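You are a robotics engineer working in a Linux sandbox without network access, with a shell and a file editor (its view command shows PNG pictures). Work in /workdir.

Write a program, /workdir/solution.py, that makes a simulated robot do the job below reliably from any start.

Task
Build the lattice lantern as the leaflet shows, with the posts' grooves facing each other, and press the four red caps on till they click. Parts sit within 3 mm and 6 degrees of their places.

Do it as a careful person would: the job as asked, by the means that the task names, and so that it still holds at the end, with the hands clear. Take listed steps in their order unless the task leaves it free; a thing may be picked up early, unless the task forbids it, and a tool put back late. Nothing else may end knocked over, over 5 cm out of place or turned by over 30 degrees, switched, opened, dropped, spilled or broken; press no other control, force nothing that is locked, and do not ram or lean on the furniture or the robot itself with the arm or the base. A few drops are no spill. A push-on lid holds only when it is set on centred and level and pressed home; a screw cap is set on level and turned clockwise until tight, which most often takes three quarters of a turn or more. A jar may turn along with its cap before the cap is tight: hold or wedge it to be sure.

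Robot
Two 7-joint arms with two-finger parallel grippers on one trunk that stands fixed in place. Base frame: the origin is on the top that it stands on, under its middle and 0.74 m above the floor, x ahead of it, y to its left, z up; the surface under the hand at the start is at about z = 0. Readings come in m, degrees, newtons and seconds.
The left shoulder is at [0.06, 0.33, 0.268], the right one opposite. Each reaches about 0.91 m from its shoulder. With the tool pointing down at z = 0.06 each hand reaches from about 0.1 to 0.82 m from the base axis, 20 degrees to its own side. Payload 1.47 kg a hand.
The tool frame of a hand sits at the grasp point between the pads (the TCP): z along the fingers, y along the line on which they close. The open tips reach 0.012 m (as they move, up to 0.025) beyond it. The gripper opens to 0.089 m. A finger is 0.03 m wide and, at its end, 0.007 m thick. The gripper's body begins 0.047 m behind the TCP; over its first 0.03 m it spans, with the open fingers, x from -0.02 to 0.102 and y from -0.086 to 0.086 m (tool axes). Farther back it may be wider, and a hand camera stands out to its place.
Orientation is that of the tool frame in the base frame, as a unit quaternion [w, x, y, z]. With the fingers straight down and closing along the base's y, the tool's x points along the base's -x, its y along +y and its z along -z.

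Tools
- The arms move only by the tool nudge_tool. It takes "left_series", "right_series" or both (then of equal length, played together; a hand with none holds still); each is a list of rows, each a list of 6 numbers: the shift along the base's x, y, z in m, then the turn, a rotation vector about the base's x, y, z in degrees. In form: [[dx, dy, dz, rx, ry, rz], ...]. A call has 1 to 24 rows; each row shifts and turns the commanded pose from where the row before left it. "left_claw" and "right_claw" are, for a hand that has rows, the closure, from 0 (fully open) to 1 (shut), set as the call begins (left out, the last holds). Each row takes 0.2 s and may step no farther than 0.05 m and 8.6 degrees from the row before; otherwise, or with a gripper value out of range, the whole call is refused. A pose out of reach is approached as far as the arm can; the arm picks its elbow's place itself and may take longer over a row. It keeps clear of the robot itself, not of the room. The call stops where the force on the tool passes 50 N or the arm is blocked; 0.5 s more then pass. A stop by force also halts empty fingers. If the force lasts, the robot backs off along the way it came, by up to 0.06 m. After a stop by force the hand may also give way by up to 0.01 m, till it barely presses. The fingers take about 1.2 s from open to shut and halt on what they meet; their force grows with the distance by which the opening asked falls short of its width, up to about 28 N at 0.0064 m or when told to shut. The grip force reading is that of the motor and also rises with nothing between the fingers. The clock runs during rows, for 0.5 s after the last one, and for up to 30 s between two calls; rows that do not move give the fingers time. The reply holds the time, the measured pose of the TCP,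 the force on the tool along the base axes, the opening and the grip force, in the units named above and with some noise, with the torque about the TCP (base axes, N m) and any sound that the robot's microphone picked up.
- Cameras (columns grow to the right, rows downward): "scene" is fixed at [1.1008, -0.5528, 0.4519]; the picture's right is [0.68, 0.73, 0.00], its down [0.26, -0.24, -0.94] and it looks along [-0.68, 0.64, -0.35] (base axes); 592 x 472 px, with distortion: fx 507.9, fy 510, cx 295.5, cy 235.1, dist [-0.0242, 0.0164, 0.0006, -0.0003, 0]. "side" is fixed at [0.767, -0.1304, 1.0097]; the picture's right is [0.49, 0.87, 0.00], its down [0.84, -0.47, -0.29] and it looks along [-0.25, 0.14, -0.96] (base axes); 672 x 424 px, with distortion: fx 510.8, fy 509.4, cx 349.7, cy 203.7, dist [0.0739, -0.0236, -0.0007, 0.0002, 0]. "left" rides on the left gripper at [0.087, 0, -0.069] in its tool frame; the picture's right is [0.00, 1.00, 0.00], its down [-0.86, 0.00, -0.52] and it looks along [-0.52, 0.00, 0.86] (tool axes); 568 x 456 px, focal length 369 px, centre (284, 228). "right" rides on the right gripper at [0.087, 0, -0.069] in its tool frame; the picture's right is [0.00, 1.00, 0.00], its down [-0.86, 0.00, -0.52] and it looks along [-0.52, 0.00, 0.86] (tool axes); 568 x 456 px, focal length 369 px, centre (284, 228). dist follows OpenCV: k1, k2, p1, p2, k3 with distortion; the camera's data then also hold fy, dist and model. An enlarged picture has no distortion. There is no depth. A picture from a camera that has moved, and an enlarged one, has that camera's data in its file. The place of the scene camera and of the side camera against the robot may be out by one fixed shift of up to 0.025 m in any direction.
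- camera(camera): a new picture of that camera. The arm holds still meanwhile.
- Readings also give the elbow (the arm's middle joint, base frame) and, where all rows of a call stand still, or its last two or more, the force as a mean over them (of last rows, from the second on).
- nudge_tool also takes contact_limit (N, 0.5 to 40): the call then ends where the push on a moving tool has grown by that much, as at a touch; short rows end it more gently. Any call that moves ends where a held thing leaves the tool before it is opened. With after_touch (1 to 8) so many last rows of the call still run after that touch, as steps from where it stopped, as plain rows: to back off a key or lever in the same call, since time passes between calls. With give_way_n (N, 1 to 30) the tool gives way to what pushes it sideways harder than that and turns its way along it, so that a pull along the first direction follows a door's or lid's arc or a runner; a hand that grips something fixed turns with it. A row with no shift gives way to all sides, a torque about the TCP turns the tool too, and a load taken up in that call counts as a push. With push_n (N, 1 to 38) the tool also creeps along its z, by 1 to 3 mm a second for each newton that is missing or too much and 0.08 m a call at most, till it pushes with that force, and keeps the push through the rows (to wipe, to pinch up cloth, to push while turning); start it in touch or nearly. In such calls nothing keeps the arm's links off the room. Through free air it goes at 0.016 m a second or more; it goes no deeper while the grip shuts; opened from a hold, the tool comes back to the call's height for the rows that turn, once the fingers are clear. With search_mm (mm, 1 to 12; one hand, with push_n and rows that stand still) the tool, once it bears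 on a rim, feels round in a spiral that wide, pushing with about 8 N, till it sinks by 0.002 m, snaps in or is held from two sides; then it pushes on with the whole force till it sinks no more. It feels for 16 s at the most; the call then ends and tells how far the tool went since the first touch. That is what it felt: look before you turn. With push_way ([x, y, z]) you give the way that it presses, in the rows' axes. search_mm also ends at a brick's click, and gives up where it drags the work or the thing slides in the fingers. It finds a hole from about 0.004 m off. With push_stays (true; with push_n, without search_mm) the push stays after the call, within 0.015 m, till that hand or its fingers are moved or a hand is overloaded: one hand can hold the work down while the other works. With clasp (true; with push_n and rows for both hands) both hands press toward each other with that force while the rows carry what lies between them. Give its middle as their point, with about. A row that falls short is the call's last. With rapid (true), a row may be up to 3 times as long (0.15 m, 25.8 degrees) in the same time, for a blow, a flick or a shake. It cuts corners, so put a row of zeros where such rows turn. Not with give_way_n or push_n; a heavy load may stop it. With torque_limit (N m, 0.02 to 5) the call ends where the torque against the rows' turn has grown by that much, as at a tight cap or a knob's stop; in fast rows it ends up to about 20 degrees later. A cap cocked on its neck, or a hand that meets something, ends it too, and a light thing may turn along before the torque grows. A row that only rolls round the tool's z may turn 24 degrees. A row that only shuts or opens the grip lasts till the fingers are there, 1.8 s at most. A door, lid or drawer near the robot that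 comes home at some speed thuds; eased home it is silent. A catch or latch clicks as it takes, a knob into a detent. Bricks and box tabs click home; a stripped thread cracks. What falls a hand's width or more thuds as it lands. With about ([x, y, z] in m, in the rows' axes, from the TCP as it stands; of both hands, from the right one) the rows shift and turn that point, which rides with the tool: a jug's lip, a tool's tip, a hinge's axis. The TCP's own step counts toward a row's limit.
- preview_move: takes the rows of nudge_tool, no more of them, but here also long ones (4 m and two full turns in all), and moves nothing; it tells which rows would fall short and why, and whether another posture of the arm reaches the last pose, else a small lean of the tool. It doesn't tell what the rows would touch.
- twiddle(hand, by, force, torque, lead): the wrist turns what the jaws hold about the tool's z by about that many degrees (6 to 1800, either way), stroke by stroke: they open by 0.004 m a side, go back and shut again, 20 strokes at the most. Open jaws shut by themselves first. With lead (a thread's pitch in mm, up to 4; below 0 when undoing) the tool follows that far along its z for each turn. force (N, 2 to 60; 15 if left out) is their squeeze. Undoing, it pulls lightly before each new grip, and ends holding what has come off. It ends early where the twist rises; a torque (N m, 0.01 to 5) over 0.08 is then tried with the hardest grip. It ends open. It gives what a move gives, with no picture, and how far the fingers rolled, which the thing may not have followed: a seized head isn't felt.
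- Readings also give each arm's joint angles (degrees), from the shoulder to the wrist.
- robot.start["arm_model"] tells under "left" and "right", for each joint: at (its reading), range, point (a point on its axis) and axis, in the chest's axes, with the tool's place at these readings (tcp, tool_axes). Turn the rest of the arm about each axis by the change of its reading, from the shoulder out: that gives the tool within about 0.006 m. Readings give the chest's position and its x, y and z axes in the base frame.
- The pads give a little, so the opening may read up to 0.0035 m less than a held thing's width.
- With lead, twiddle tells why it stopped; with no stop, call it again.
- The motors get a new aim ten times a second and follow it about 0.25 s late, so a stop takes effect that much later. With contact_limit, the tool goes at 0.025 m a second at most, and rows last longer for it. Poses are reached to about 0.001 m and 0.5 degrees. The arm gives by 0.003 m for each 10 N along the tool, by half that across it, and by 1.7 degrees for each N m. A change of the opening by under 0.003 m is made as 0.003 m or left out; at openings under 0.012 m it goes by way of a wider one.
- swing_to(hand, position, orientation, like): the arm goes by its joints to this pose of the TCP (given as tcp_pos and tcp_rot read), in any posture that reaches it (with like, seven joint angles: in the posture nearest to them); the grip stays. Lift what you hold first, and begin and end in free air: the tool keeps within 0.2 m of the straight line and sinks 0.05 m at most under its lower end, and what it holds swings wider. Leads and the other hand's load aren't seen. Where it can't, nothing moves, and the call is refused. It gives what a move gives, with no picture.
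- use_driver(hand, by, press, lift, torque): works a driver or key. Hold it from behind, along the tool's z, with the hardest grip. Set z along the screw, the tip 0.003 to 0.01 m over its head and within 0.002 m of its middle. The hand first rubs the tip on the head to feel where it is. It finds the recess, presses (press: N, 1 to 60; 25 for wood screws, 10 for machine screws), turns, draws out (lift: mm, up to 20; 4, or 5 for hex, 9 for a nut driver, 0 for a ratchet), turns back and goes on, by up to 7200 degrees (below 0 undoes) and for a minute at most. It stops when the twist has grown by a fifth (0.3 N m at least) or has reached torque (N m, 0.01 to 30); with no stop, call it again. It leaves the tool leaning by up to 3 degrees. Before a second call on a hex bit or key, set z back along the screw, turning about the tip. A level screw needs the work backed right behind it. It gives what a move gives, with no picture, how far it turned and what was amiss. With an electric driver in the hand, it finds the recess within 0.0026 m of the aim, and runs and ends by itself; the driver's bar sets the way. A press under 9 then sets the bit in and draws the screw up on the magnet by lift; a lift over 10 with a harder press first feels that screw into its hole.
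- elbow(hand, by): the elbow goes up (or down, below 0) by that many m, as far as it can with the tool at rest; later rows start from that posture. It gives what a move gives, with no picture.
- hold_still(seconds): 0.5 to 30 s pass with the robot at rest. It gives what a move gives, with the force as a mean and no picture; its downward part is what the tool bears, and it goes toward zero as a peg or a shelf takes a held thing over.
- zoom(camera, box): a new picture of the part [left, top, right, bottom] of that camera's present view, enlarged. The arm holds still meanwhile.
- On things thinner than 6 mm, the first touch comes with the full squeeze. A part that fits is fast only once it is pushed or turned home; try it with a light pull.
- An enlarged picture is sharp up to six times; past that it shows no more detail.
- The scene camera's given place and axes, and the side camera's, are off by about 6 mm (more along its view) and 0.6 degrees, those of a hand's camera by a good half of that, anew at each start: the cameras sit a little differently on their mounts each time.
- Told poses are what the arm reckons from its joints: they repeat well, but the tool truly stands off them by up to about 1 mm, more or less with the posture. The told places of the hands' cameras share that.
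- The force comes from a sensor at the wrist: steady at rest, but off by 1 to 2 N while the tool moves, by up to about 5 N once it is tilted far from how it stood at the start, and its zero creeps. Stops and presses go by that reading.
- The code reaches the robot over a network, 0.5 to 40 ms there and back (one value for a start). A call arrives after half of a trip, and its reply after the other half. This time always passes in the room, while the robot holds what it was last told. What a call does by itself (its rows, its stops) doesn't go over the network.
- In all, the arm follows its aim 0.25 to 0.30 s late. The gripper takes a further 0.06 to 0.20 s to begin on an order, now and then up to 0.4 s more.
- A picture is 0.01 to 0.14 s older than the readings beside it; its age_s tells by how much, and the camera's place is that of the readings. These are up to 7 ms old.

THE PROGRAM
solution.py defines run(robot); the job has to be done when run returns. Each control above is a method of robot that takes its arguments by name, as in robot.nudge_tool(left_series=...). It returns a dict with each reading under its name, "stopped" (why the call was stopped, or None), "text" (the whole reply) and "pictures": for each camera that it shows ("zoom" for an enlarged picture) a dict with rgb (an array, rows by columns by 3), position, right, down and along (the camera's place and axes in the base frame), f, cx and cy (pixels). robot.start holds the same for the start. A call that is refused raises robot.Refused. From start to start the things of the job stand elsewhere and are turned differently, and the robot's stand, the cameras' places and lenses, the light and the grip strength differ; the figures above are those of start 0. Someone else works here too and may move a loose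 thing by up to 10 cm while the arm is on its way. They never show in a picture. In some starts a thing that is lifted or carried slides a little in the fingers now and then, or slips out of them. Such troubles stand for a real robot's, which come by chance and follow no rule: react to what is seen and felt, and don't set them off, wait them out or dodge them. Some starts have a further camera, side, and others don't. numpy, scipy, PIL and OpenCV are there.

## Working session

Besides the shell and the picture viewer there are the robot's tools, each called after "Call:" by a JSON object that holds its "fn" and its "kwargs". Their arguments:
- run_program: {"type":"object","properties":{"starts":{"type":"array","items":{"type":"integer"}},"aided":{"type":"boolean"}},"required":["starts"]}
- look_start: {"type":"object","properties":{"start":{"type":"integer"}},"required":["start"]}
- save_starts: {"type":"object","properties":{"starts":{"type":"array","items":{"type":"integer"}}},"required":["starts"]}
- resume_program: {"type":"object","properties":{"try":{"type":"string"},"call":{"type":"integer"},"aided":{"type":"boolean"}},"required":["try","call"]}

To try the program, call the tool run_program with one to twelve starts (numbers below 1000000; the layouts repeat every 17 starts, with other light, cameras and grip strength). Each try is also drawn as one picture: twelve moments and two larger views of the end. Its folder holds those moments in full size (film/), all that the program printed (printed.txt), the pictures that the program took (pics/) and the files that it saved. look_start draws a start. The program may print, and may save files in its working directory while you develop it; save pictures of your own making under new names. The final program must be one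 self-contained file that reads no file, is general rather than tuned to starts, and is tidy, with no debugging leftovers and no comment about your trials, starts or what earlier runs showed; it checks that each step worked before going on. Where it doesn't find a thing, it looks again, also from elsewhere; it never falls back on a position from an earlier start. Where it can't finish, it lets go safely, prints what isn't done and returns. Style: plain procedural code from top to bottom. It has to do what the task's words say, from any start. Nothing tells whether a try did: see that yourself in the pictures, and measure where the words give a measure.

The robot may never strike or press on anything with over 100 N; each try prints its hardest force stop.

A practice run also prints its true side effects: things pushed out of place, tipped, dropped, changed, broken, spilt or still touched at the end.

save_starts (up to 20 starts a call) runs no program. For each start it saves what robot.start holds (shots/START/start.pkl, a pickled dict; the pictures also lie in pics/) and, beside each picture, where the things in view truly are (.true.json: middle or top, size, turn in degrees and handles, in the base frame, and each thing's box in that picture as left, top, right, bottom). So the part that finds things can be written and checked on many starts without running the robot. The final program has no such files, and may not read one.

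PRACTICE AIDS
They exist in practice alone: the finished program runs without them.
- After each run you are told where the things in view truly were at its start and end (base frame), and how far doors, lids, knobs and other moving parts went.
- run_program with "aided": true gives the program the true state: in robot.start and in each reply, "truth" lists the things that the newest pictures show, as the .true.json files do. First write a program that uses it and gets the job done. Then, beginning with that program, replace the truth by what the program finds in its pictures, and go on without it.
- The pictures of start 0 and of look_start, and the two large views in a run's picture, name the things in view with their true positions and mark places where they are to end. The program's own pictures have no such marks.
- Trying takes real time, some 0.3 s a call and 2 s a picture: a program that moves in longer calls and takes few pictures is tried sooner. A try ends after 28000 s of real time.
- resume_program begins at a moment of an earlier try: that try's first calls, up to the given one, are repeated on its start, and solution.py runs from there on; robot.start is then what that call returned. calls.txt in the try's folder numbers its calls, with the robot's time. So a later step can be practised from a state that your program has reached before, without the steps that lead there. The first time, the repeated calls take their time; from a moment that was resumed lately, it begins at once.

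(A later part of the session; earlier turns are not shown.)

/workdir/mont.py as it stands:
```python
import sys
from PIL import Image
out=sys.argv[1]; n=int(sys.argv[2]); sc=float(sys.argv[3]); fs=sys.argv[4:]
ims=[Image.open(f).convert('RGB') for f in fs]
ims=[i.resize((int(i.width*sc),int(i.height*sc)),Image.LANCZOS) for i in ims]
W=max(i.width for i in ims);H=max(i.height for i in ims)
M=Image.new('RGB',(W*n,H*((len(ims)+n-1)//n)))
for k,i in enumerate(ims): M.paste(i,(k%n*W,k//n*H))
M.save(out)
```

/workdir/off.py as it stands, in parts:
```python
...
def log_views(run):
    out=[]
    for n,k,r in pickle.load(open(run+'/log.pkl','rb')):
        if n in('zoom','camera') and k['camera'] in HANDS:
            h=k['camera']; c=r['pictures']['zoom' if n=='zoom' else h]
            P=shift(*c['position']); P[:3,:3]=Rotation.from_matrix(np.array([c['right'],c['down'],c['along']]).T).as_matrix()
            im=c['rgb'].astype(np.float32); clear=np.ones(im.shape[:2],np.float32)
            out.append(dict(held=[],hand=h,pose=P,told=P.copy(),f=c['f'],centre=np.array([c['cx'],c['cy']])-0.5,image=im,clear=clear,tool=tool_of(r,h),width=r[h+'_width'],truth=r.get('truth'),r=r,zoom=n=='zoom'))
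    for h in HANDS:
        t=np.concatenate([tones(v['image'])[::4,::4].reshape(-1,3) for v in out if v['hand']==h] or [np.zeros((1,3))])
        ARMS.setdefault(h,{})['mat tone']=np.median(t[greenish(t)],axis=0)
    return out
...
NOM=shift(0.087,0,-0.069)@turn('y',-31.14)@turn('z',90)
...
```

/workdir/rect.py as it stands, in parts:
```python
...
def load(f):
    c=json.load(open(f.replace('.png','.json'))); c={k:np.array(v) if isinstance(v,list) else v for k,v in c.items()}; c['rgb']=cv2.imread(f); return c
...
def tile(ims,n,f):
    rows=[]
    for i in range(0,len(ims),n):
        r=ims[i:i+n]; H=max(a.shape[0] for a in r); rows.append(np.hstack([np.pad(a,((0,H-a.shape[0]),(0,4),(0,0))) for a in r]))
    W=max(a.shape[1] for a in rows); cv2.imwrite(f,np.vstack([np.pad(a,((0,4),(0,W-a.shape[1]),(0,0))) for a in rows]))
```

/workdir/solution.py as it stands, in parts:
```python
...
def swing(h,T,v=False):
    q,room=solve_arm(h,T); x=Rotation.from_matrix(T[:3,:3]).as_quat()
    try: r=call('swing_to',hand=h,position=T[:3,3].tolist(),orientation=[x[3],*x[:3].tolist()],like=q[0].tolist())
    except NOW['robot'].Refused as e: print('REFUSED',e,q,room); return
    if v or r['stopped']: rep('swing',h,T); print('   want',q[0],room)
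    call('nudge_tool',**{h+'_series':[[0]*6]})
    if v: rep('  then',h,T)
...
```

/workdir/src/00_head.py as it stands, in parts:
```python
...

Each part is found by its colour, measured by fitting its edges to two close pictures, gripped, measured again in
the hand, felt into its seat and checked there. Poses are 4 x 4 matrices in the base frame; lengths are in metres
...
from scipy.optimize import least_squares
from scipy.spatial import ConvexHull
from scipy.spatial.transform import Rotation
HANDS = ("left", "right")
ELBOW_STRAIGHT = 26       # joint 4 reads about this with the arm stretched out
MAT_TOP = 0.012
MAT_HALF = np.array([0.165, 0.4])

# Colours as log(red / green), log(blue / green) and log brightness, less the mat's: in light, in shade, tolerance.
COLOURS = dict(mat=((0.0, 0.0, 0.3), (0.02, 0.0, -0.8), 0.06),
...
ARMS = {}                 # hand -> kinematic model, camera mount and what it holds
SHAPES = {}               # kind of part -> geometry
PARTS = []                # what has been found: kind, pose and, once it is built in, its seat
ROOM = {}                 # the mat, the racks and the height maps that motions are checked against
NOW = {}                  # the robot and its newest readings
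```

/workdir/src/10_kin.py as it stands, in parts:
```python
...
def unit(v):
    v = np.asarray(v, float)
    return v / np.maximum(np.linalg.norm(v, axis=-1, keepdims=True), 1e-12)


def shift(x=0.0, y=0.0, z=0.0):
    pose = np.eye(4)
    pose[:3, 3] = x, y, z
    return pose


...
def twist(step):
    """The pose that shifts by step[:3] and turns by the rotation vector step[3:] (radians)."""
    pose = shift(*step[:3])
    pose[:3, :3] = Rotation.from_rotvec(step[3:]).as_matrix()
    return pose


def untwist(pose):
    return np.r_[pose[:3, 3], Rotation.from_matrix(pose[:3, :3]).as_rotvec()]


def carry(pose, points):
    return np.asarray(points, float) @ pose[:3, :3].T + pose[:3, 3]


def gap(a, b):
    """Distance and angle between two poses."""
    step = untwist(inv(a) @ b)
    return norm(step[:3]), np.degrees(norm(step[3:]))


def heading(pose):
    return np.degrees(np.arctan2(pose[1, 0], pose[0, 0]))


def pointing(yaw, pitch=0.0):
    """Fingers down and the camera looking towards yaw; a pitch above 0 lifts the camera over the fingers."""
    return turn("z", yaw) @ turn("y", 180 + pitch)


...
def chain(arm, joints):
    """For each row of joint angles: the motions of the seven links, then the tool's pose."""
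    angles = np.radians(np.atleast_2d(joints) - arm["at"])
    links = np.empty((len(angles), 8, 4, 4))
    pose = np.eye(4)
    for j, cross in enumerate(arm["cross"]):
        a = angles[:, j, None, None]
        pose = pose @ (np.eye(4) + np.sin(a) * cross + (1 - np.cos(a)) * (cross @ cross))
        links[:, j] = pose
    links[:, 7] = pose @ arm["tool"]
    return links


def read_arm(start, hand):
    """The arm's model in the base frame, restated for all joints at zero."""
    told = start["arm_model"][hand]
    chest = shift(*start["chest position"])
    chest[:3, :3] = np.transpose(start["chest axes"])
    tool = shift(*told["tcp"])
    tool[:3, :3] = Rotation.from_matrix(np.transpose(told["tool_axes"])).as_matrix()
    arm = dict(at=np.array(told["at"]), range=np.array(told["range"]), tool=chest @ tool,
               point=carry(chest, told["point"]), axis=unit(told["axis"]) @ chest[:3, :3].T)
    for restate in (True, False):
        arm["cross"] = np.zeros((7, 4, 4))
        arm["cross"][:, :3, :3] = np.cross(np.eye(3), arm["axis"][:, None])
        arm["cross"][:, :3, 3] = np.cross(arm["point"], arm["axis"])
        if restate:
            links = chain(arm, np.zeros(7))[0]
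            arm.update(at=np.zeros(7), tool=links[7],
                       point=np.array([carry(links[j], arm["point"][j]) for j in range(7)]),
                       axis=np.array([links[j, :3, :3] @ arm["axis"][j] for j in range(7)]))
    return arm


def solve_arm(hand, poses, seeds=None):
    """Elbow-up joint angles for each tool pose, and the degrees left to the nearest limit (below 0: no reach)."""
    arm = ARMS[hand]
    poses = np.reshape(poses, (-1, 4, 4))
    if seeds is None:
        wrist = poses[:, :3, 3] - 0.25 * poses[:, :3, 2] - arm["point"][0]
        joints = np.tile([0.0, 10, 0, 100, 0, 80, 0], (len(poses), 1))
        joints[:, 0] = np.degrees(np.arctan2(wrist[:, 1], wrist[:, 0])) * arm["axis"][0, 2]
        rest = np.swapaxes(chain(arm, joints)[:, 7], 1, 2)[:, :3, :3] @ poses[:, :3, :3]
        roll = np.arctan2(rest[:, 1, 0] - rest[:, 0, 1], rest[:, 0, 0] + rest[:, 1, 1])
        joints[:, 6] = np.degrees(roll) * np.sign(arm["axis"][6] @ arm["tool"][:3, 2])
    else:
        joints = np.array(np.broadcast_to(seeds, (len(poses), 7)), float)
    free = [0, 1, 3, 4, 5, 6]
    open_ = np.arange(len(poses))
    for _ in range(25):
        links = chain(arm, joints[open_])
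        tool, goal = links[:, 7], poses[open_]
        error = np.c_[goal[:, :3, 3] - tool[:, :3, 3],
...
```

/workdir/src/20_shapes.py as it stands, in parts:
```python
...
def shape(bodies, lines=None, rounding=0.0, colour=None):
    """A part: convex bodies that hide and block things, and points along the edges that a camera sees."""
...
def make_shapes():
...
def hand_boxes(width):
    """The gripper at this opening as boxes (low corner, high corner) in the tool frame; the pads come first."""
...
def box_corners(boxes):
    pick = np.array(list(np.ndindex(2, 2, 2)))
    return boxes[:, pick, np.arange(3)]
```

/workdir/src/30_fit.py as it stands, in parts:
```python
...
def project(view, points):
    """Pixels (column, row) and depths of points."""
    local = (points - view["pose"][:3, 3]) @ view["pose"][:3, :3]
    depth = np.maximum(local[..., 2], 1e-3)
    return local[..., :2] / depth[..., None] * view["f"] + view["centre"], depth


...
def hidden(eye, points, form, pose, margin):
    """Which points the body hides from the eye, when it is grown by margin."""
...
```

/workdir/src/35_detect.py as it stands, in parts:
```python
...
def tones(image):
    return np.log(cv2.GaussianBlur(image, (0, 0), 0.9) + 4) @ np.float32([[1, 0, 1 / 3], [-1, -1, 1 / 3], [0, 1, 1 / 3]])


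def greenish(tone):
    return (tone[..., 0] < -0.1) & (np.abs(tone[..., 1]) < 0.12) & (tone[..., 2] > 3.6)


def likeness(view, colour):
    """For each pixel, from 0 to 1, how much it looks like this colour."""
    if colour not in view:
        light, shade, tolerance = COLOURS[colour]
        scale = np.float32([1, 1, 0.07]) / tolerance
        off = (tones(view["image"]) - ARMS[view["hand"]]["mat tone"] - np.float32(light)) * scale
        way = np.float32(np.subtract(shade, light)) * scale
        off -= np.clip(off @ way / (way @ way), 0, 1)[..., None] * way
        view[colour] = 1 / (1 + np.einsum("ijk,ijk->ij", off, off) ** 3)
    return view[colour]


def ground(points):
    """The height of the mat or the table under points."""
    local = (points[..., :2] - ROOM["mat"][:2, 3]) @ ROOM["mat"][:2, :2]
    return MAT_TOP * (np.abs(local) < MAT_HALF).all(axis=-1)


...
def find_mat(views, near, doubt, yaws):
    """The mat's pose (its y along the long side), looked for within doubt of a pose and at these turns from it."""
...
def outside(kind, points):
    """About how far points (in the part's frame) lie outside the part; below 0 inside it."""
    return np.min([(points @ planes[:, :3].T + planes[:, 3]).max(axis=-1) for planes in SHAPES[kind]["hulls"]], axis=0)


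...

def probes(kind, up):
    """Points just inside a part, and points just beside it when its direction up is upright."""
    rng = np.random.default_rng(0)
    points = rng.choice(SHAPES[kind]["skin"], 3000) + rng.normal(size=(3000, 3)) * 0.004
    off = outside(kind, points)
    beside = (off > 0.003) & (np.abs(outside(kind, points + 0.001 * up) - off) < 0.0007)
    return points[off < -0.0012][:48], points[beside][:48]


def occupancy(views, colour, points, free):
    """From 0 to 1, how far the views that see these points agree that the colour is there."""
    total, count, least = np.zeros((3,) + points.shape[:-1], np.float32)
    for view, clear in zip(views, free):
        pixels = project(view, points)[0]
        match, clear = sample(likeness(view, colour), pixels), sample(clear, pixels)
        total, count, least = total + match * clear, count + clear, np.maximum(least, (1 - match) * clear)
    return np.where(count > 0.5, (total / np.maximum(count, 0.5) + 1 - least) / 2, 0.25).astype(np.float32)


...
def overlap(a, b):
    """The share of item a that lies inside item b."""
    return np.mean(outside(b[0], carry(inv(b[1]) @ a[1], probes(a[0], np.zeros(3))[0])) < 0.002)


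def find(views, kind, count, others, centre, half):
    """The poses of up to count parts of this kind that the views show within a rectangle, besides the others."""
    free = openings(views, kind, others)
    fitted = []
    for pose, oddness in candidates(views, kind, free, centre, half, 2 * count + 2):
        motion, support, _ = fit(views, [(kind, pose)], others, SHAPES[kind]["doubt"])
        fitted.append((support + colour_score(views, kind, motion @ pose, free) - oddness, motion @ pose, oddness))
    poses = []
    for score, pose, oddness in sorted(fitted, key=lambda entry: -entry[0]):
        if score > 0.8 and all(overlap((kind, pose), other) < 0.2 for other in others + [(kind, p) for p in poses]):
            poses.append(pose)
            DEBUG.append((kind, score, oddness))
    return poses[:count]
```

```bash
cd /workdir && cat > /tmp/t11.py <<'EOF'
exec(open('/workdir/off.py').read())
np.set_printoptions(precision=4,suppress=True,linewidth=200)
st=pickle.load(open('shots/1/start.pkl','rb'))
a=read_arm(st,'left'); print(a['point']-a['point'][0],a['tool'][:3,3]-a['point'][0])
EOF
python /tmp/t11.py; ls runs/008_start1 runs/009_start1/film; python mont.py v/a.png 2 1.3 shots/12/pics/000_scene.png shots/13/pics/000_scene.png shots/13/pics/000_side.png shots/7/pics/000_side.png
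```

```text
[[ 0.      0.      0.    ]
 [-0.      0.      0.    ]
 [-0.     -0.0001  0.293 ]
 [ 0.0526 -0.      0.293 ]
 [-0.0249  0.      0.6355]
 [-0.0249  0.      0.6355]
 [-0.1009 -0.      0.7325]] [-0.1009  0.0001  0.8823]
runs/008_start1:
calls.txt
film
film.png
pics
printed.txt
solution.py

runs/009_start1/film:
00_0s.png
01_7s.png
02_7s.png
03_15s.png
04_20s.png
05_20s.png
06_26s.png
07_26s.png
08_33s.png
09_39s.png
10_39s.png
11_43s.png
```

View /workdir/v/a.png

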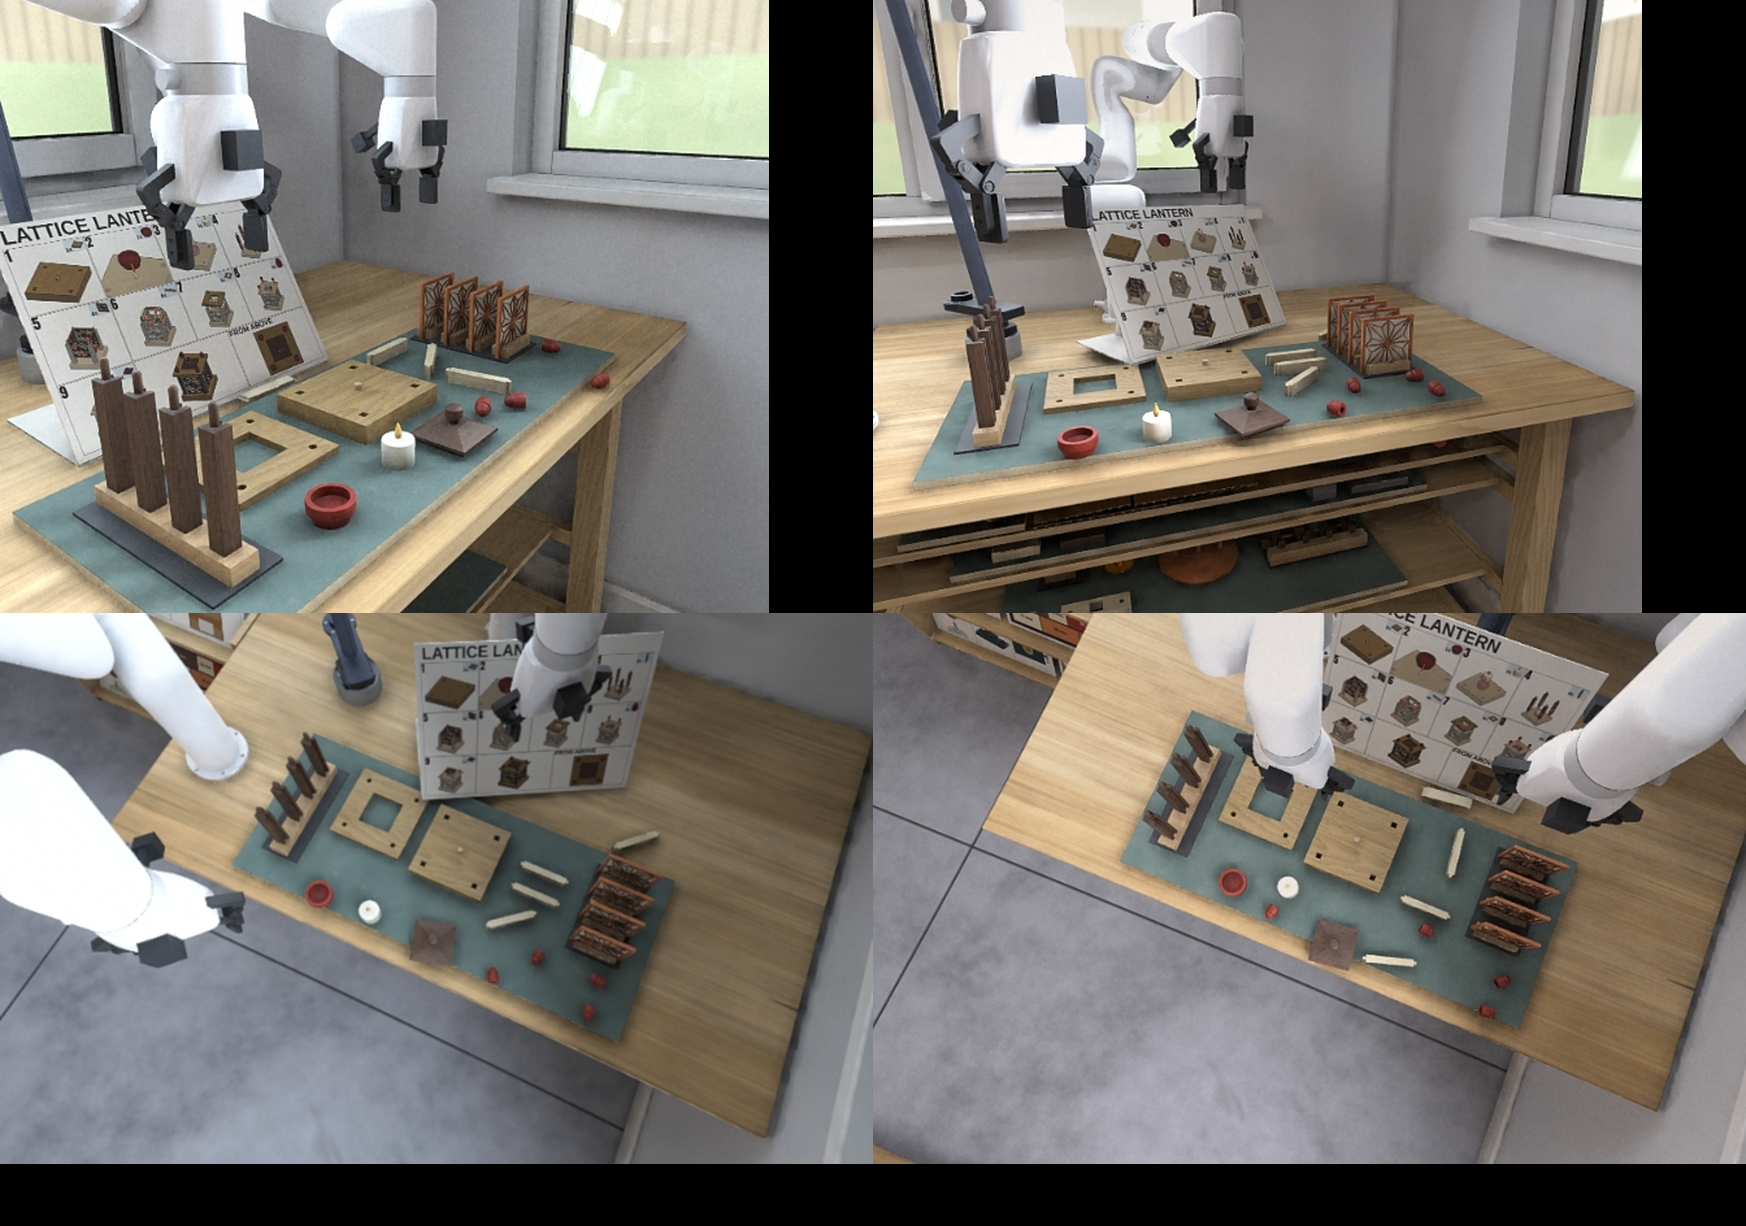

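```bash
cd /workdir && df -h /workdir | tail -1 && du -sh runs && python - <<'EOF'
s=open('src/10_kin.py').read()
a=s.index('def solve_arm(')
s=s[:a]+'''def first_guess(hand, poses, roll, wrist_side):
    """Rough elbow-up joint angles for each tool pose, with the upper arm rolled and the wrist bent to one side."""
    arm = ARMS[hand]
    wrist = poses[:, :3, 3] - 0.25 * poses[:, :3, 2] - arm["point"][0]
    joints = np.tile([0.0, 10, roll, 100, 0, 0, 0], (len(poses), 1))
    joints[:, 0] = -np.degrees(np.arctan2(wrist[:, 1], wrist[:, 0])) - 0.8 * roll
    rest = np.swapaxes(chain(arm, joints)[:, 3, :3, :3], 1, 2) @ poses[:, :3, :3] @ arm["tool"][:3, :3].T
    joints[:, 4] = -np.degrees(np.arctan2(wrist_side * rest[:, 1, 2], wrist_side * rest[:, 0, 2]))
    joints[:, 5] = np.degrees(np.arccos(np.clip(rest[:, 2, 2], -1, 1))) * wrist_side
    joints[:, 6] = -np.degrees(np.arctan2(wrist_side * rest[:, 2, 1], -wrist_side * rest[:, 2, 0]))
    return joints


def solve_arm(hand, poses, guess):
    """Joint angles near a guess for each tool pose, and the degrees left to the nearest limit (below 0: no reach)."""
    arm = ARMS[hand]
    poses = np.reshape(poses, (-1, 4, 4))
    joints = np.array(np.broadcast_to(guess, (len(poses), 7)), float)
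    free = [0, 1, 3, 4, 5, 6]
    unsolved = np.arange(len(poses))
    for _ in range(16):
        links = chain(arm, joints[unsolved])
        reached, goal = links[:, 7], poses[unsolved]
        error = np.c_[goal[:, :3, 3] - reached[:, :3, 3],
                      0.3 * Rotation.from_matrix(goal[:, :3, :3] @ np.swapaxes(reached[:, :3, :3], 1, 2)).as_rotvec()]
        far = norm(error, axis=1) > 1e-4
        unsolved, links, error = unsolved[far], links[far], error[far]
        if not len(unsolved):
            break
        axes = np.einsum("njab,jb->nja", links[:, :7, :3, :3], arm["axis"])
        points = np.einsum("njab,jb->nja", links[:, :7, :3, :3], arm["point"]) + links[:, :7, :3, 3]
        slopes = np.concatenate([np.cross(axes, links[:, 7:, :3, 3] - points), 0.3 * axes], axis=2)[:, free]
        step = np.linalg.solve(slopes @ np.swapaxes(slopes, 1, 2) + 1e-4 * np.eye(6), slopes @ error[..., None])[..., 0]
        step *= np.minimum(1, 0.35 / np.abs(step).max(axis=1, keepdims=True))
        joints[np.ix_(unsolved, free)] += np.degrees(step)
    spare = np.minimum(joints - arm["range"][:, 0], arm["range"][:, 1] - joints).min(axis=1) - 8
    spare = np.minimum(spare, np.minimum(joints[:, 3] - ELBOW_STRAIGHT, np.abs(joints[:, 5]) - 12))
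    spare[unsolved] = -1
    return joints, spare


'''
open('src/10_kin.py','w').write(s)

s=open('src/35_detect.py').read()
a=s.index('def probes('); b=s.index('def occupancy(')
s=s[:a]+'''def probes(kind, up):
    """Points just inside a part, and points just beside it when its direction up is upright."""
    form, rng = SHAPES[kind], np.random.default_rng(0)
    points = rng.choice(form["skin"], 3000) + rng.normal(size=(3000, 3)) * max(0.004, form["radius"] / 30)
    shaded = hidden(10 * up, points, form, np.eye(4), 0.003) | hidden(-10 * up, points, form, np.eye(4), 0.003)
    return points[outside(kind, points) < -0.0012][:48], points[~shaded][:48]


'''+s[b:]
s=s.replace('''    return np.mean(outside(b[0], carry(inv(b[1]) @ a[1], probes(a[0], np.zeros(3))[0])) < 0.002)''','''    return np.mean(outside(b[0], carry(inv(b[1]) @ a[1], SHAPES[a[0]]["skin"][::5])) < 0.0025)''')
open('src/35_detect.py','w').write(s)
s=open('src/00_head.py').read()
s=s.replace("from scipy.spatial import ConvexHull","from scipy.spatial import ConvexHull, KDTree")
open('src/00_head.py','w').write(s)
EOF
cat > src/40_room.py <<'EOF'
# ---------------------------------------------------------------- keeping clear of things

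def tool(hand):
    w, x, y, z = NOW[hand + "_tcp_rot"]
    pose = shift(*NOW[hand + "_tcp_pos"])
    pose[:3, :3] = Rotation.from_quat([x, y, z, w]).as_matrix()
    return pose


def joints_now(hand):
    return np.array(NOW[hand + "_joint angles"], float)


def other(hand):
    return HANDS[hand == "left"]


def standing(*but):
    """Kind and pose of each known thing that is not in a hand, but for the parts named."""
    left_out = [*but, *(ARMS[hand]["held"] for hand in HANDS)]
    return [(part["kind"], part["pose"]) for part in PARTS if all(part is not p for p in left_out)]


def arm_balls(hand, joints):
    """For each row of joint angles, the middles of balls that cover the arm from the shoulder to the wrist."""
    links = chain(ARMS[hand], joints)[:, ARM_BALLS[:, 0].astype(int)]
    return np.einsum("nkab,kb->nka", links[..., :3, :3], ARM_BALLS[:, 1:] + ARMS[hand]["point"][0]) + links[..., :3, 3]


def map_room(hand, *but):
    """Gathers points on all that this hand and its arm must keep clear of."""
    idle = other(hand)
    column = [np.r_[place, z] for place in ((0.02, 0), ARMS[idle]["point"][0, :2]) for z in np.arange(0, 0.3, 0.05)]
    mast = [[0.02, 0, z] for z in np.arange(0.3, 0.9, 0.05)]
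    balls = np.r_[arm_balls(idle, joints_now(idle))[0], column, mast]
    ball = BALL * unit([way for way in np.array(list(np.ndindex(3, 3, 3))) - 1 if way.any()])
    ROOM["cloud"] = np.concatenate([carry(pose, SHAPES[kind]["skin"]) for kind, pose in standing(*but)]
                                   + [(balls[:, None] + ball).reshape(-1, 3),
                                      carry(tool(idle), box_corners(hand_boxes(NOW[idle + "_width"])).reshape(-1, 3))])
    ROOM["tree"] = KDTree(ROOM["cloud"])


def arm_room(hand, joints):
    """For each row of joint angles, how far the arm stays from things, the table, the walls and its own hand."""
    balls = arm_balls(hand, joints)
    room = ROOM["tree"].query(balls, distance_upper_bound=BALL + 0.04)[0] - BALL
    room = np.minimum(room, balls[..., 2] - BALL - MAT_TOP - 0.01)
    room = np.minimum(room, MAT_HALF[1] + 0.2 - np.abs(carry(inv(ROOM["mat"]), balls)[..., 1]) * (hand == "left"))
    room = np.minimum(room, balls[..., 0] + 0.17).min(axis=1)
    poses = chain(ARMS[hand], joints)[:, 7]
    room = np.minimum(room, norm(poses[:, :2, 3] - ARMS[hand]["point"][0, :2], axis=1) - 0.17)
    if not any(part["kind"] == "leaflet" for part in PARTS):
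        room = np.minimum(room, 0.075 - balls[:, 0, 0] + (hand == "right"))
    return room


def box_room(pose, boxes, floor=True):
    """How far these boxes stay from things and from the table, up to 0.03."""
    points = (ROOM["cloud"] - pose[:3, 3]) @ pose[:3, :3]
    points = points[((points > boxes[:, 0].min(axis=0) - 0.03) & (points < boxes[:, 1].max(axis=0) + 0.03)).all(axis=1)]
    beyond = np.maximum(np.maximum(boxes[:, 0, None] - points, points - boxes[:, 1, None]), 0)
    room = np.sqrt(np.einsum("ijk,ijk->ij", beyond, beyond).min(initial=0.03 ** 2))
    corners = carry(pose, box_corners(boxes))
    return min(room, (corners[..., 2] - np.maximum(ground(corners), ROOM["unknown up to"])).min()) if floor else room


def part_boxes(kind):
    return np.array([[body.min(axis=(0, 1)), body.max(axis=(0, 1))] for body in SHAPES[kind]["bodies"]])


def hand_room(hand, pose):
    """How far the hand as it is now, and what it holds, would stay from things at this pose."""
    room = box_room(pose, hand_boxes(NOW[hand + "_width"]))
    if ARMS[hand]["held"]:
        room = min(room, box_room(pose @ ARMS[hand]["hold"], part_boxes(ARMS[hand]["held"]["kind"])))
    return room


def postures(hand, poses):
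    """For each tool pose, joint angles that reach it with the arm clear, and how awkward they are (inf: none)."""
    poses = np.reshape(poses, (-1, 4, 4))
    best, cost = np.zeros((len(poses), 7)), np.full(len(poses), np.inf)
    near = norm(poses[:, :3, 3] - 0.25 * poses[:, :3, 2] - ARMS[hand]["point"][0], axis=1) < 0.76
    for roll, wrist_side in ((0, 1), (-30, 1), (0, -1), (30, 1), (-60, 1), (-30, -1), (30, -1)):
        poor = np.flatnonzero(near & (cost > 0.5))
        if len(poor):
            guess = solve_arm(hand, poses[poor], first_guess(hand, poses[poor], roll, wrist_side))[0]
            joints, spare = solve_arm(hand, poses[poor], (guess + 180) % 360 - 180)
            awkward = np.maximum(1 - spare / 25, 0) + (joints[:, 4] / 170) ** 2 + abs(roll) / 200
            better = (spare > 0) & (awkward < cost[poor])
            better[better] = arm_room(hand, joints[better]) > 0.012
            best[poor[better]], cost[poor[better]] = joints[better], awkward[better]
    return best, cost


def way_clear(hand, start, end):
    """Whether the arm can swing by its joints from one posture to another."""
    count = int(np.abs(end - start).max() / 3) + 3
    joints = np.linspace(start, end, count)
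    poses = chain(ARMS[hand], joints)[:, 7]
    arm = arm_room(hand, joints)
    if arm.min() < min(0.008, arm[0] - 0.003, arm[-1] - 0.003):
        return False
    need = min(0.02, 0.8 * hand_room(hand, poses[0]), 0.8 * hand_room(hand, poses[-1]))
    return need > 0.003 and all(hand_room(hand, poses[i]) > need
                                for i in sorted(range(1, count - 1), key=lambda i: abs(i - count / 2)))


def route(hand, start, end):
    """Postures to swing through on the way to the end one: none if the way is clear, else lifted ones."""
    def lifted(joints, degrees):
        shoulder = min(degrees, max(joints[1] + 40, 0))
        return joints - [0, shoulder, 0, degrees - shoulder, 0, 0, 0]

    routes = [[]] + [[lifted((start + end) / 2, degrees)] for degrees in (12, 25)]
    routes += [[lifted(start, a), lifted(end, b)] for a, b in ((12, 12), (12, 28), (28, 12), (28, 28), (45, 45))]
    routes += [[lifted(start, 25), ARMS[hand]["rest"], lifted(end, 25)]]
    for stops in routes:
        stops = [start] + stops + [end]
        if all(way_clear(hand, a, b) for a, b in zip(stops, stops[1:])):
            return stops[1:]
    return None


EOF
cat > src/50_move.py <<'EOF'
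# ---------------------------------------------------------------- moving

class Setback(Exception):
    """A step did not work; the part is tried again."""


def call(name, **arguments):
    reply = getattr(NOW["robot"], name)(**arguments)
    NOW.update(reply)
    return reply


def nudge(hand, rows, **options):
    """Plays rows of shifts and turns. Returns whether they were stopped."""
    for first in range(0, len(rows), 24):
        if call("nudge_tool", **{hand + "_series": np.array(rows[first:first + 24], float).tolist()}, **options)["stopped"]:
            return True
    return False


def step_to(hand, pose):
    """The shift and the turn (degrees) from the tool's measured pose to this one, in the base's axes."""
    now = tool(hand)
    return np.r_[pose[:3, 3] - now[:3, 3], Rotation.from_matrix(pose[:3, :3] @ now[:3, :3].T).as_rotvec(degrees=True)]


def slide(hand, pose, speed=0.1, **options):
    """Moves straight to a pose. Returns whether something stopped it."""
    step = step_to(hand, pose)
    count = int(max(norm(step[:3]) / (0.2 * speed), norm(step[3:]) / 5)) + 1
    return nudge(hand, [step / count] * count, **options)


def travel(hand, pose, joints=None):
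    """Brings the tool to a pose through free air: straight if it is near, else by a swing."""
    distance, angle = gap(tool(hand), pose)
    if distance < 0.13 and angle < 12 and (joints is None or np.abs(joints - joints_now(hand)).max() < 35):
        ends = min(hand_room(hand, tool(hand)), hand_room(hand, pose), 0.01)
        if all(hand_room(hand, tool(hand) @ twist(untwist(inv(tool(hand)) @ pose) * k / 6)) > 0.7 * ends for k in range(1, 6)):
            if slide(hand, pose) or gap(tool(hand), pose)[0] > 0.005:
                raise Setback("the arm was stopped on its way")
            return
    if joints is None:
        (joints,), (cost,) = postures(hand, pose)
        if cost == np.inf:
            raise Setback("a pose is out of reach")
    stops = route(hand, joints_now(hand), joints)
    if stops is None:
        raise Setback("no clear way was found")
    for stop in stops:
        goal = pose if stop is stops[-1] else chain(ARMS[hand], stop)[0, 7]
        x, y, z, w = Rotation.from_matrix(goal[:3, :3]).as_quat().tolist()
        if call("swing_to", hand=hand, position=goal[:3, 3].tolist(), orientation=[w, x, y, z], like=stop.tolist())["stopped"]:
            raise Setback("the arm was stopped on its way")


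def open_to(hand, width):
    nudge(hand, [[0] * 6], **{hand + "_claw": float(np.clip(1 - width / FULL_OPENING, 0, 1))})


def park(hand):
    if np.abs(joints_now(hand) - ARMS[hand]["rest"]).max() > 5:
        map_room(hand)
        travel(hand, chain(ARMS[hand], ARMS[hand]["rest"])[0, 7], ARMS[hand]["rest"])


def take_turn(hand, *but):
    """Gets the other arm out of this one's way."""
    park(other(hand))
    map_room(hand, *but)


EOF
cat > src/55_look.py <<'EOF'
# ---------------------------------------------------------------- looking

def to_view(picture):
    pose = shift(*picture["position"])
    pose[:3, :3] = Rotation.from_matrix(np.transpose([picture["right"], picture["down"], picture["along"]])).as_matrix()
    return dict(pose=pose, f=picture["f"], centre=np.array([picture["cx"], picture["cy"]]) - 0.5,
                image=np.float32(picture["rgb"]), clear=np.ones(picture["rgb"].shape[:2], np.float32), held=[])


def mount_view(view, margin=0.002):
    """Places a hand camera's view by the present mount, and masks the fingers out."""
    mount = ARMS[view["hand"]]["mount"]
    view["pose"] = view["tool"] @ mount
    view["clear"] = np.pad(np.ones(np.subtract(view["image"].shape[:2], 4), np.float32), 2)
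    for corners in box_corners(hand_boxes(view["width"])[:8] + [[-margin], [margin]]):
        pixels = project(dict(view, pose=mount), corners)[0]
        cv2.fillConvexPoly(view["clear"], cv2.convexHull(np.clip(pixels, -3e4, 3e4).astype(np.int32)), 0)
    return view


def snap(hand, points=None):
    """A picture from a hand's camera, enlarged to these points if any are given."""
    nudge(hand, [[0] * 6])
    arm = ARMS[hand]
    if points is None:
        picture = call("camera", camera=hand)["pictures"][hand]
    else:
        pixels = np.clip(project(dict(arm["lens"], pose=tool(hand) @ arm["mount"]), points)[0], 0, arm["size"])
        half = np.clip((np.ptp(pixels, axis=0) / arm["size"]).max() / 2 + 0.04, 0.09, 0.5) * arm["size"]
        middle = np.clip((pixels.min(axis=0) + pixels.max(axis=0)) / 2, half, arm["size"] - half)
        picture = call("zoom", camera=hand, box=np.rint([*(middle - half), *(middle + half)]).astype(int).tolist())["pictures"]["zoom"]
    view = to_view(picture)
    pose = view["pose"] @ inv(TOLD_MOUNT)
    pose[:3, 3] = tool(hand)[:3, 3]
    view.update(hand=hand, tool=pose, width=NOW[hand + "_width"])
    if arm["held"]:
        view["held"] = [(arm["held"]["kind"], pose @ arm["hold"])]
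    view["call"] = NOW["calls"]  #DBG
    return mount_view(view, 0.002 if arm["calibrated"] else 0.006)


def aimed(hand, point, distance, yaw, pitch):
    """The tool pose from which the camera looks at a point from this distance."""
    pose = pointing(yaw, pitch)
    return shift(*(point - carry(pose @ ARMS[hand]["mount"], [0, 0, distance]))) @ pose


def snap_from(choices):
    """A picture from the easiest of these (hand, pose) that can be reached, or None."""
    costs = []
    for hand, pose in choices:
        map_room(hand)
        costs.append(postures(hand, pose)[1][0] + 2 * norm(pose[:2, 3] - ARMS[hand]["point"][0, :2])
                     if hand_room(hand, pose) > 0.015 else np.inf)
    if min(costs) == np.inf:
        return None
    hand, pose = choices[np.argmin(costs)]
    take_turn(hand)
    if NOW[hand + "_width"] > 0.005 and not ARMS[hand]["held"]:
        open_to(hand, 0)
    travel(hand, pose)
    return snap(hand)


def survey(variant=0):
    """Pictures of the whole work area from above. Other variants look from other places."""
    views = []
    ahead = heading(ROOM["mat"])
    for along, across, pitch in ((0.15, -0.12, 8), (0.13, 0.06, 31), (0.37, 0.04, 31), (0.35, -0.12, 15),
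                                 (-0.13, 0.06, 31), (-0.15, -0.12, 8), (-0.35, -0.12, 15), (-0.37, 0.04, 31)):
        point = carry(ROOM["mat"], [across, along + (0, 0.09, -0.09)[variant % 3], 0])
        yaw = ahead + 180 + (0, 50, -50)[variant % 3]
        views.append(snap_from([(hand, aimed(hand, point, 0.46, yaw, pitch)) for hand in HANDS]))
    return [view for view in views if view]


def calibrate(hand, part):
    """Finds where the hand's camera truly sits, from pictures of a part taken all round it."""
    arm, kind, pose = ARMS[hand], part["kind"], part["pose"]
    middle = carry(pose, SHAPES[kind]["middle"])
    outward = np.degrees(np.arctan2(*(middle - arm["point"][0])[1::-1]))
    views = [snap_from([(hand, aimed(hand, middle, distance, outward + yaw, pitch)) for distance in (0.29, 0.35)])
             for yaw, pitch in ((180, 45), (180, -5), (225, 12), (305, 12), (135, 12), (55, 12))]
    views = [view for view in views if view]
    pivot = shift(*middle)

    def misfit(x):
        mount, moved = arm["mount"] @ twist(x[:6]), pose @ twist(x[6:])
        return np.concatenate([x[:6] / np.repeat([0.006, 0.012], 3)] + [
            weight @ untwist(inv(pivot) @ view["pose"] @ inv(view["tool"] @ mount) @ moved @ inv(found) @ pivot)
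            for view, found, weight in sightings])

    for margin, doubt in ((0.006, (6, 6, 6, 1, 1, 1.5)), (0.002, (1.5, 1.5, 1.5, 0.4, 0.4, 0.4))):
        sightings = []
        for view in views:
            motion, support, information = fit([mount_view(view, margin)], [(kind, pose)], standing(part), doubt, pivot)
            scatter = 0.1 * inv(information) + np.diag(np.repeat([0.00015, 0.0005], 3) ** 2)
            if support > 0.5:
                sightings.append((view, motion @ pose, np.linalg.cholesky(inv(scatter)).T))
        if len(sightings) < 4:
            return
        result = least_squares(misfit, np.zeros(12), x_scale=1e-3, loss="soft_l1")
        arm["mount"], pose = arm["mount"] @ twist(result.x[:6]), pose @ twist(result.x[6:])
    arm["calibrated"] = np.std(result.fun) < 2.5
    dbg("calibrated", hand, len(sightings), len(views), np.std(result.fun), mmdeg(inv(TOLD_MOUNT) @ arm["mount"]), "part", mmdeg(pose))  #DBG


def take_stock(views, kinds):
    """Replaces what is known of the loose parts of these kinds by what the views show."""
    PARTS[:] = [part for part in PARTS if part["kind"] not in kinds or "seat" in part
                or any(part is arm["held"] for arm in ARMS.values())]
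    for kind in kinds:
        missing = COUNTS[kind] - sum(part["kind"] == kind for part in PARTS)
        if missing:
            poses = find(views, kind, missing, standing(), ROOM["mat"], MAT_HALF + (0.2 if kind == "leaflet" else 0.14))
            PARTS.extend(dict(kind=kind, pose=pose) for pose in poses)
            dbg("stock", kind, len(poses), "of", missing, *[mmdeg(p) for p in poses])  #DBG


def get_ready(robot):
    """Lifts the hands, calibrates their cameras and finds the parts."""
    NOW.update(robot.start, robot=robot)
    make_shapes()
    for hand in HANDS:
        view = to_view(robot.start["pictures"][hand])
        ARMS[hand] = dict(read_arm(robot.start, hand), mount=TOLD_MOUNT, calibrated=False, held=None, rest=np.array(REST[hand]),
                          lens=dict(f=view["f"], centre=view["centre"]), size=np.array(view["image"].shape[1::-1]))
    ROOM.update({"mat": find_mat([to_view(picture) for picture in robot.start["pictures"].values()],
                                 shift(0.45), 0.4, np.arange(-90, 90, 3)), "unknown up to": 0.27})
    if ROOM["mat"] is None:
        ROOM["mat"] = shift(0.45)
    for hand in HANDS:
        slide(hand, shift(z=max(0.38 - tool(hand)[2, 3], 0)) @ tool(hand))
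    for hand in HANDS:
        park(hand)
    views = survey()
    for hand in HANDS:
        tone = np.concatenate([tones(view["image"])[::4, ::4] for view in views if view["hand"] == hand]
                              + [tones(np.float32(robot.start["pictures"][hand]["rgb"]))[::4, ::4]])
        ARMS[hand]["mat tone"] = np.median(tone[greenish(tone)], axis=0)
    ROOM["mat"] = find_mat(views, ROOM["mat"], 0.06, np.arange(-5, 5.1, 0.5))
    take_stock(views, ("frame", "base", "post", "panel", "leaflet"))
    ROOM["unknown up to"] = 0.07
    for hand in HANDS[::-1]:
        boards = [part for part in PARTS if part["kind"] in ("base", "frame")]
        calibrate(hand, min(boards, key=lambda part: norm(part["pose"][:3, 3] - ARMS[hand]["point"][0])))
    views = [mount_view(view) for view in views]
    ROOM["mat"] = find_mat(views, ROOM["mat"], 0.03, np.arange(-1, 1.1, 0.25))
    take_stock(views, tuple(COUNTS))
    ROOM["unknown up to"] = 0


EOF
python - <<'EOF'
s=open('/workdir/src/00_head.py').read()
s=s.replace("MAT_TOP = 0.012\n","""FULL_OPENING = 0.0888
REST = dict(left=[25, -35, -45, 128, -28, 85, -60], right=[55, -35, 0, 128, 0, 87, 0])
MAT_TOP = 0.012
""")
s=s.replace("# Colours as","""COUNTS = dict(frame=1, base=1, post=4, panel=4, leaflet=1, roof=1, cup=1, rail=4, candle=1, cap=4)

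TOLD_MOUNT = np.array([[0, -0.8559, -0.5171, 0.087], [1, 0, 0, 0], [0, -0.5171, 0.8559, -0.069], [0, 0, 0, 1]])

# Balls that cover an arm: its link, and the place from the shoulder with all joints at zero.
BALL = 0.05
ARM_BALLS = np.array([[0, 0, -0.056, 0], [1, 0, -0.055, 0.06], [1, 0, -0.04, 0.13], [1, 0, 0, 0.12], [1, 0, 0, 0.19],
                      [2, 0.02, 0, 0.25], [2, 0.053, 0.05, 0.293], [2, 0.053, -0.05, 0.293], [3, 0.02, 0.04, 0.35],
                      [3, 0.02, -0.04, 0.35], [3, -0.015, 0, 0.41], [3, -0.025, 0, 0.48], [4, -0.025, 0, 0.56],
                      [4, -0.025, 0.05, 0.635], [4, -0.025, -0.05, 0.635], [5, -0.06, 0, 0.65], [5, -0.1, 0, 0.66]])

# Colours as""")
open('/workdir/src/00_head.py','w').write(s)
s=open('/workdir/src/35_detect.py').read()
s=s.replace("            DEBUG.append((kind, score, oddness))\n","            dbg('   found', kind, round(score, 2), oddness)  #DBG\n")
open('/workdir/src/35_detect.py','w').write(s)
EOF
cat > dev3.py <<'EOF'

# ================= development only
import pickle, time as _time, traceback as _tb
np.set_printoptions(precision=1,suppress=True,linewidth=220)
NOW['calls']=0; FITS=[]; CALLS=[]; EVENTS=[]
def mmdeg(T):
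    x=untwist(T); return '(%.1f %.1f %.1f|%.2f %.2f %.2f)'%(*(x[:3]*1e3),*np.degrees(x[3:]))
def dbg(*a): print('[%d %.0fs]'%(NOW['calls'],NOW.get('time_s',0)),*[round(float(x),4) if isinstance(x,(float,np.floating)) else x for x in a])
_call=call
def call(name,**k):
    NOW['calls']+=1
    try: r=_call(name,**k)
    except Exception as e:
        dbg('REFUSED',name,e); raise
    CALLS.append((NOW['calls'],name,k,{a:b for a,b in r.items() if a not in('pictures','arm_model')}))
    if 'truth' in r: NOW['truth']=r['truth']
    if r.get('stopped') and 'as much as was asked' not in r['stopped']: dbg('STOPPED',name,r['stopped'])
    for a in r:
        if 'sound' in a or 'heard' in a: dbg('SOUND',a,r[a])
    if name in('nudge_tool','swing_to') and 'left_joint angles' in r and 'left' in ARMS and 'tree' in ROOM:
        lf=[p for p in PARTS if p['kind']=='leaflet']
        if lf:
            d=norm(carry(lf[0]['pose'],SHAPES['leaflet']['skin'])[:,None]-arm_balls('left',joints_now('left'))[0][None],axis=2).min()-BALL
            if d<0.006: dbg('NEAR LEAFLET',d,joints_now('left'))
    return r
_fit=fit
def _slim(v): return {a:b for a,b in v.items() if a in('pose','f','centre','hand','tool','width','held','call')}
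def fit(views,items,others,spread,pivot=None,**k):
    r=_fit(views,items,others,spread,pivot,**k)
    FITS.append(dict(at=NOW['calls'],who=_tb.extract_stack(limit=2)[0].name,views=[_slim(v) for v in views],items=items,others=others,spread=spread,pivot=pivot,result=r)); return r
def dump():
    pickle.dump(dict(fits=FITS,calls=CALLS,arms=ARMS,parts=PARTS,mat=ROOM.get('mat'),events=EVENTS),open('log.pkl','wb'))
_run=run
def run(robot):
    t=_time.time()
    try: _run(robot)
    except Exception: print(_tb.format_exc())
    dump(); print('real',round(_time.time()-t),'cpu',round(_time.process_time()),'calls',NOW['calls'],'sim',NOW.get('time_s'))
EOF
cat > /tmp/main.py <<'EOF'
def run(robot):
    get_ready(robot)
EOF
cat src/*.py /tmp/main.py dev3.py > solution.py
cat > /tmp/t12.py <<'EOF'
exec(open('/workdir/off.py').read())
st=pickle.load(open('shots/1/start.pkl','rb'))
for h in HANDS:
    a=read_arm(st,h); T=chain(a,REST[h])[0,7]; print(T)
print(TOLD_MOUNT-NOM)
EOF
python /tmp/t12.py
```

```text
/dev/vda        252G  1.8G   80G   3% /
304M	runs
[[ 0.62 -0.77 -0.11  0.34]
 [-0.77 -0.63  0.05  0.53]
 [-0.1   0.05 -0.99  0.28]
 [ 0.    0.    0.    1.  ]]
[[ 0.57  0.82  0.    0.23]
 [ 0.82 -0.57  0.   -0.09]
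 [ 0.   -0.   -1.    0.35]
 [ 0.    0.    0.    1.  ]]
[[-0.  0.  0.  0.]
 [ 0. -0.  0.  0.]
 [-0.  0. -0.  0.]
 [ 0.  0.  0.  0.]]
```

```bash
cd /workdir && cat > /tmp/t12.py <<'EOF'
exec(open('/workdir/off.py').read())
st=pickle.load(open('shots/1/start.pkl','rb'))
a=read_arm(st,'right'); print(a['axis'],a['point']-a['point'][0],a['tool'],a['range'])
for h,q in (('left',[30,-30,-45,138,-28,72,-15]),('left',[20,-35,-35,135,-20,78,-10]),('right',[-55,-35,0,128,0,87,0])):
    print(chain(read_arm(st,h),q)[0,7])
EOF
python /tmp/t12.py
```

```text
[[ 0.  0.  1.]
 [ 0.  1.  0.]
 [-0. -0.  1.]
 [ 0.  1. -0.]
 [-0.  0.  1.]
 [-0.  1. -0.]
 [-0.  0.  1.]] [[ 0.    0.    0.  ]
 [-0.    0.    0.  ]
 [ 0.   -0.    0.29]
 [ 0.05 -0.    0.29]
 [-0.02 -0.    0.64]
 [-0.02 -0.    0.64]
 [-0.1  -0.    0.73]] [[-1.    0.   -0.   -0.04]
 [-0.   -1.    0.   -0.33]
 [-0.    0.    1.    1.15]
 [ 0.    0.    0.    1.  ]] [[-175.  175.]
 [-116.  118.]
 [-175.  175.]
 [  -3.  181.]
 [-175.  175.]
 [ -95.  178.]
 [-175.  175.]]
[[ 0.96 -0.27 -0.11  0.37]
 [-0.27 -0.96  0.08  0.48]
 [-0.12 -0.05 -0.99  0.21]
 [ 0.    0.    0.    1.  ]]
[[ 0.99 -0.09 -0.04  0.36]
 [-0.09 -1.   -0.    0.47]
 [-0.04  0.   -1.    0.27]
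 [ 0.    0.    0.    1.  ]]
[[ 0.57 -0.82  0.    0.23]
 [-0.82 -0.57 -0.   -0.57]
 [ 0.   -0.   -1.    0.35]
 [ 0.    0.    0.    1.  ]]
```

```bash
cd /workdir && python - <<'EOF'
s=open('src/10_kin.py').read()
a=s.index('def read_arm('); b=s.index('def first_guess(')
s=s[:a]+'''def screws(axis, point):
    cross = np.zeros((7, 4, 4))
    cross[:, :3, :3] = np.cross(np.eye(3), axis[:, None])
    cross[:, :3, 3] = np.cross(point, axis)
    return cross


def read_arm(start, hand):
    """The arm's model in the base frame, restated for all joints at zero and counted about +y and +z."""
    told = start["arm_model"][hand]
    chest = shift(*start["chest position"])
    chest[:3, :3] = np.transpose(start["chest axes"])
    tcp = shift(*told["tcp"])
    tcp[:3, :3] = Rotation.from_matrix(np.transpose(told["tool_axes"])).as_matrix()
    point, axis = carry(chest, told["point"]), unit(told["axis"]) @ chest[:3, :3].T
    links = chain(dict(cross=screws(axis, point), tool=chest @ tcp), -np.array(told["at"]))[0]
    point = np.array([carry(links[j], point[j]) for j in range(7)])
    axis = np.einsum("jab,jb->ja", links[:7, :3, :3], axis)
    sign = np.sign(axis.sum(axis=1))
    axis *= sign[:, None]
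    return dict(sign=sign, range=np.sort(told["range"] * sign[:, None]), tool=links[7], point=point, axis=axis,
                cross=screws(axis, point))


'''+s[b:]
s=s.replace('np.radians(np.atleast_2d(joints) - arm["at"])','np.radians(np.atleast_2d(joints))')
s=s.replace('joints[:, 0] = -np.degrees','joints[:, 0] = np.degrees').replace('joints[:, 4] = -np.degrees','joints[:, 4] = np.degrees').replace('joints[:, 6] = -np.degrees','joints[:, 6] = np.degrees')
open('src/10_kin.py','w').write(s)
s=open('src/40_room.py').read()
s=s.replace('return np.array(NOW[hand + "_joint angles"], float)','return NOW[hand + "_joint angles"] * ARMS[hand]["sign"]')
s=s.replace("((0, 1), (-30, 1), (0, -1), (30, 1), (-60, 1), (-30, -1), (30, -1))","((0, 1), (30, 1), (0, -1), (-30, 1), (60, 1), (30, -1), (-30, -1))")
open('src/40_room.py','w').write(s)
s=open('src/50_move.py').read()
s=s.replace('''        if call("swing_to", hand=hand, position=goal[:3, 3].tolist(), orientation=[w, x, y, z], like=stop.tolist())["stopped"]:
''','''        if call("swing_to", hand=hand, position=goal[:3, 3].tolist(), orientation=[w, x, y, z],
                like=(stop * ARMS[hand]["sign"]).tolist())["stopped"]:
''')
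open('src/50_move.py','w').write(s)
EOF
cat > /tmp/t12.py <<'EOF'
exec(open('/workdir/off.py').read())
st=pickle.load(open('shots/1/start.pkl','rb'))
for h,T,r in (('left',shift(.37,.43,.42)@pointing(190),30),('right',shift(.25,-.52,.42)@pointing(135),0)):
    ARMS[h]=read_arm(st,h); g=first_guess(h,T[None],r,1); print(g,solve_arm(h,T,g))
    print(chain(ARMS[h],st[h+'_joint angles']*ARMS[h]['sign'])[0,7,:3,3],st[h+'_tcp_pos'])
EOF
python /tmp/t12.py
```

```text
[[ -6.12  10.    30.   100.    -5.26  71.38  15.18]] (array([[-28.79, -32.72,  30.  , 109.64,  15.88,  99.09, -10.31]]), array([63.36]))
[0.4  0.24 0.29] [0.3961, 0.2395, 0.2852]
[[-45.    10.     0.   100.    -0.01  70.    -0.  ]] (array([[-44.99, -36.62,   0.  , 117.21,  -0.  ,  99.4 ,   0.  ]]), array([55.79]))
[ 0.43 -0.33  0.28] [0.434, -0.3301, 0.2851]
```

```bash
cd /workdir && sed -i 's/^REST = .*/REST = dict(left=[-33, -33, 30, 110, 16, 99, -10], right=[-45, -36, 0, 117, 0, 99, 0])/' src/00_head.py && cat src/*.py /tmp/main.py dev3.py > solution.py && python -c "import solution"
```

```text
(no output)
```

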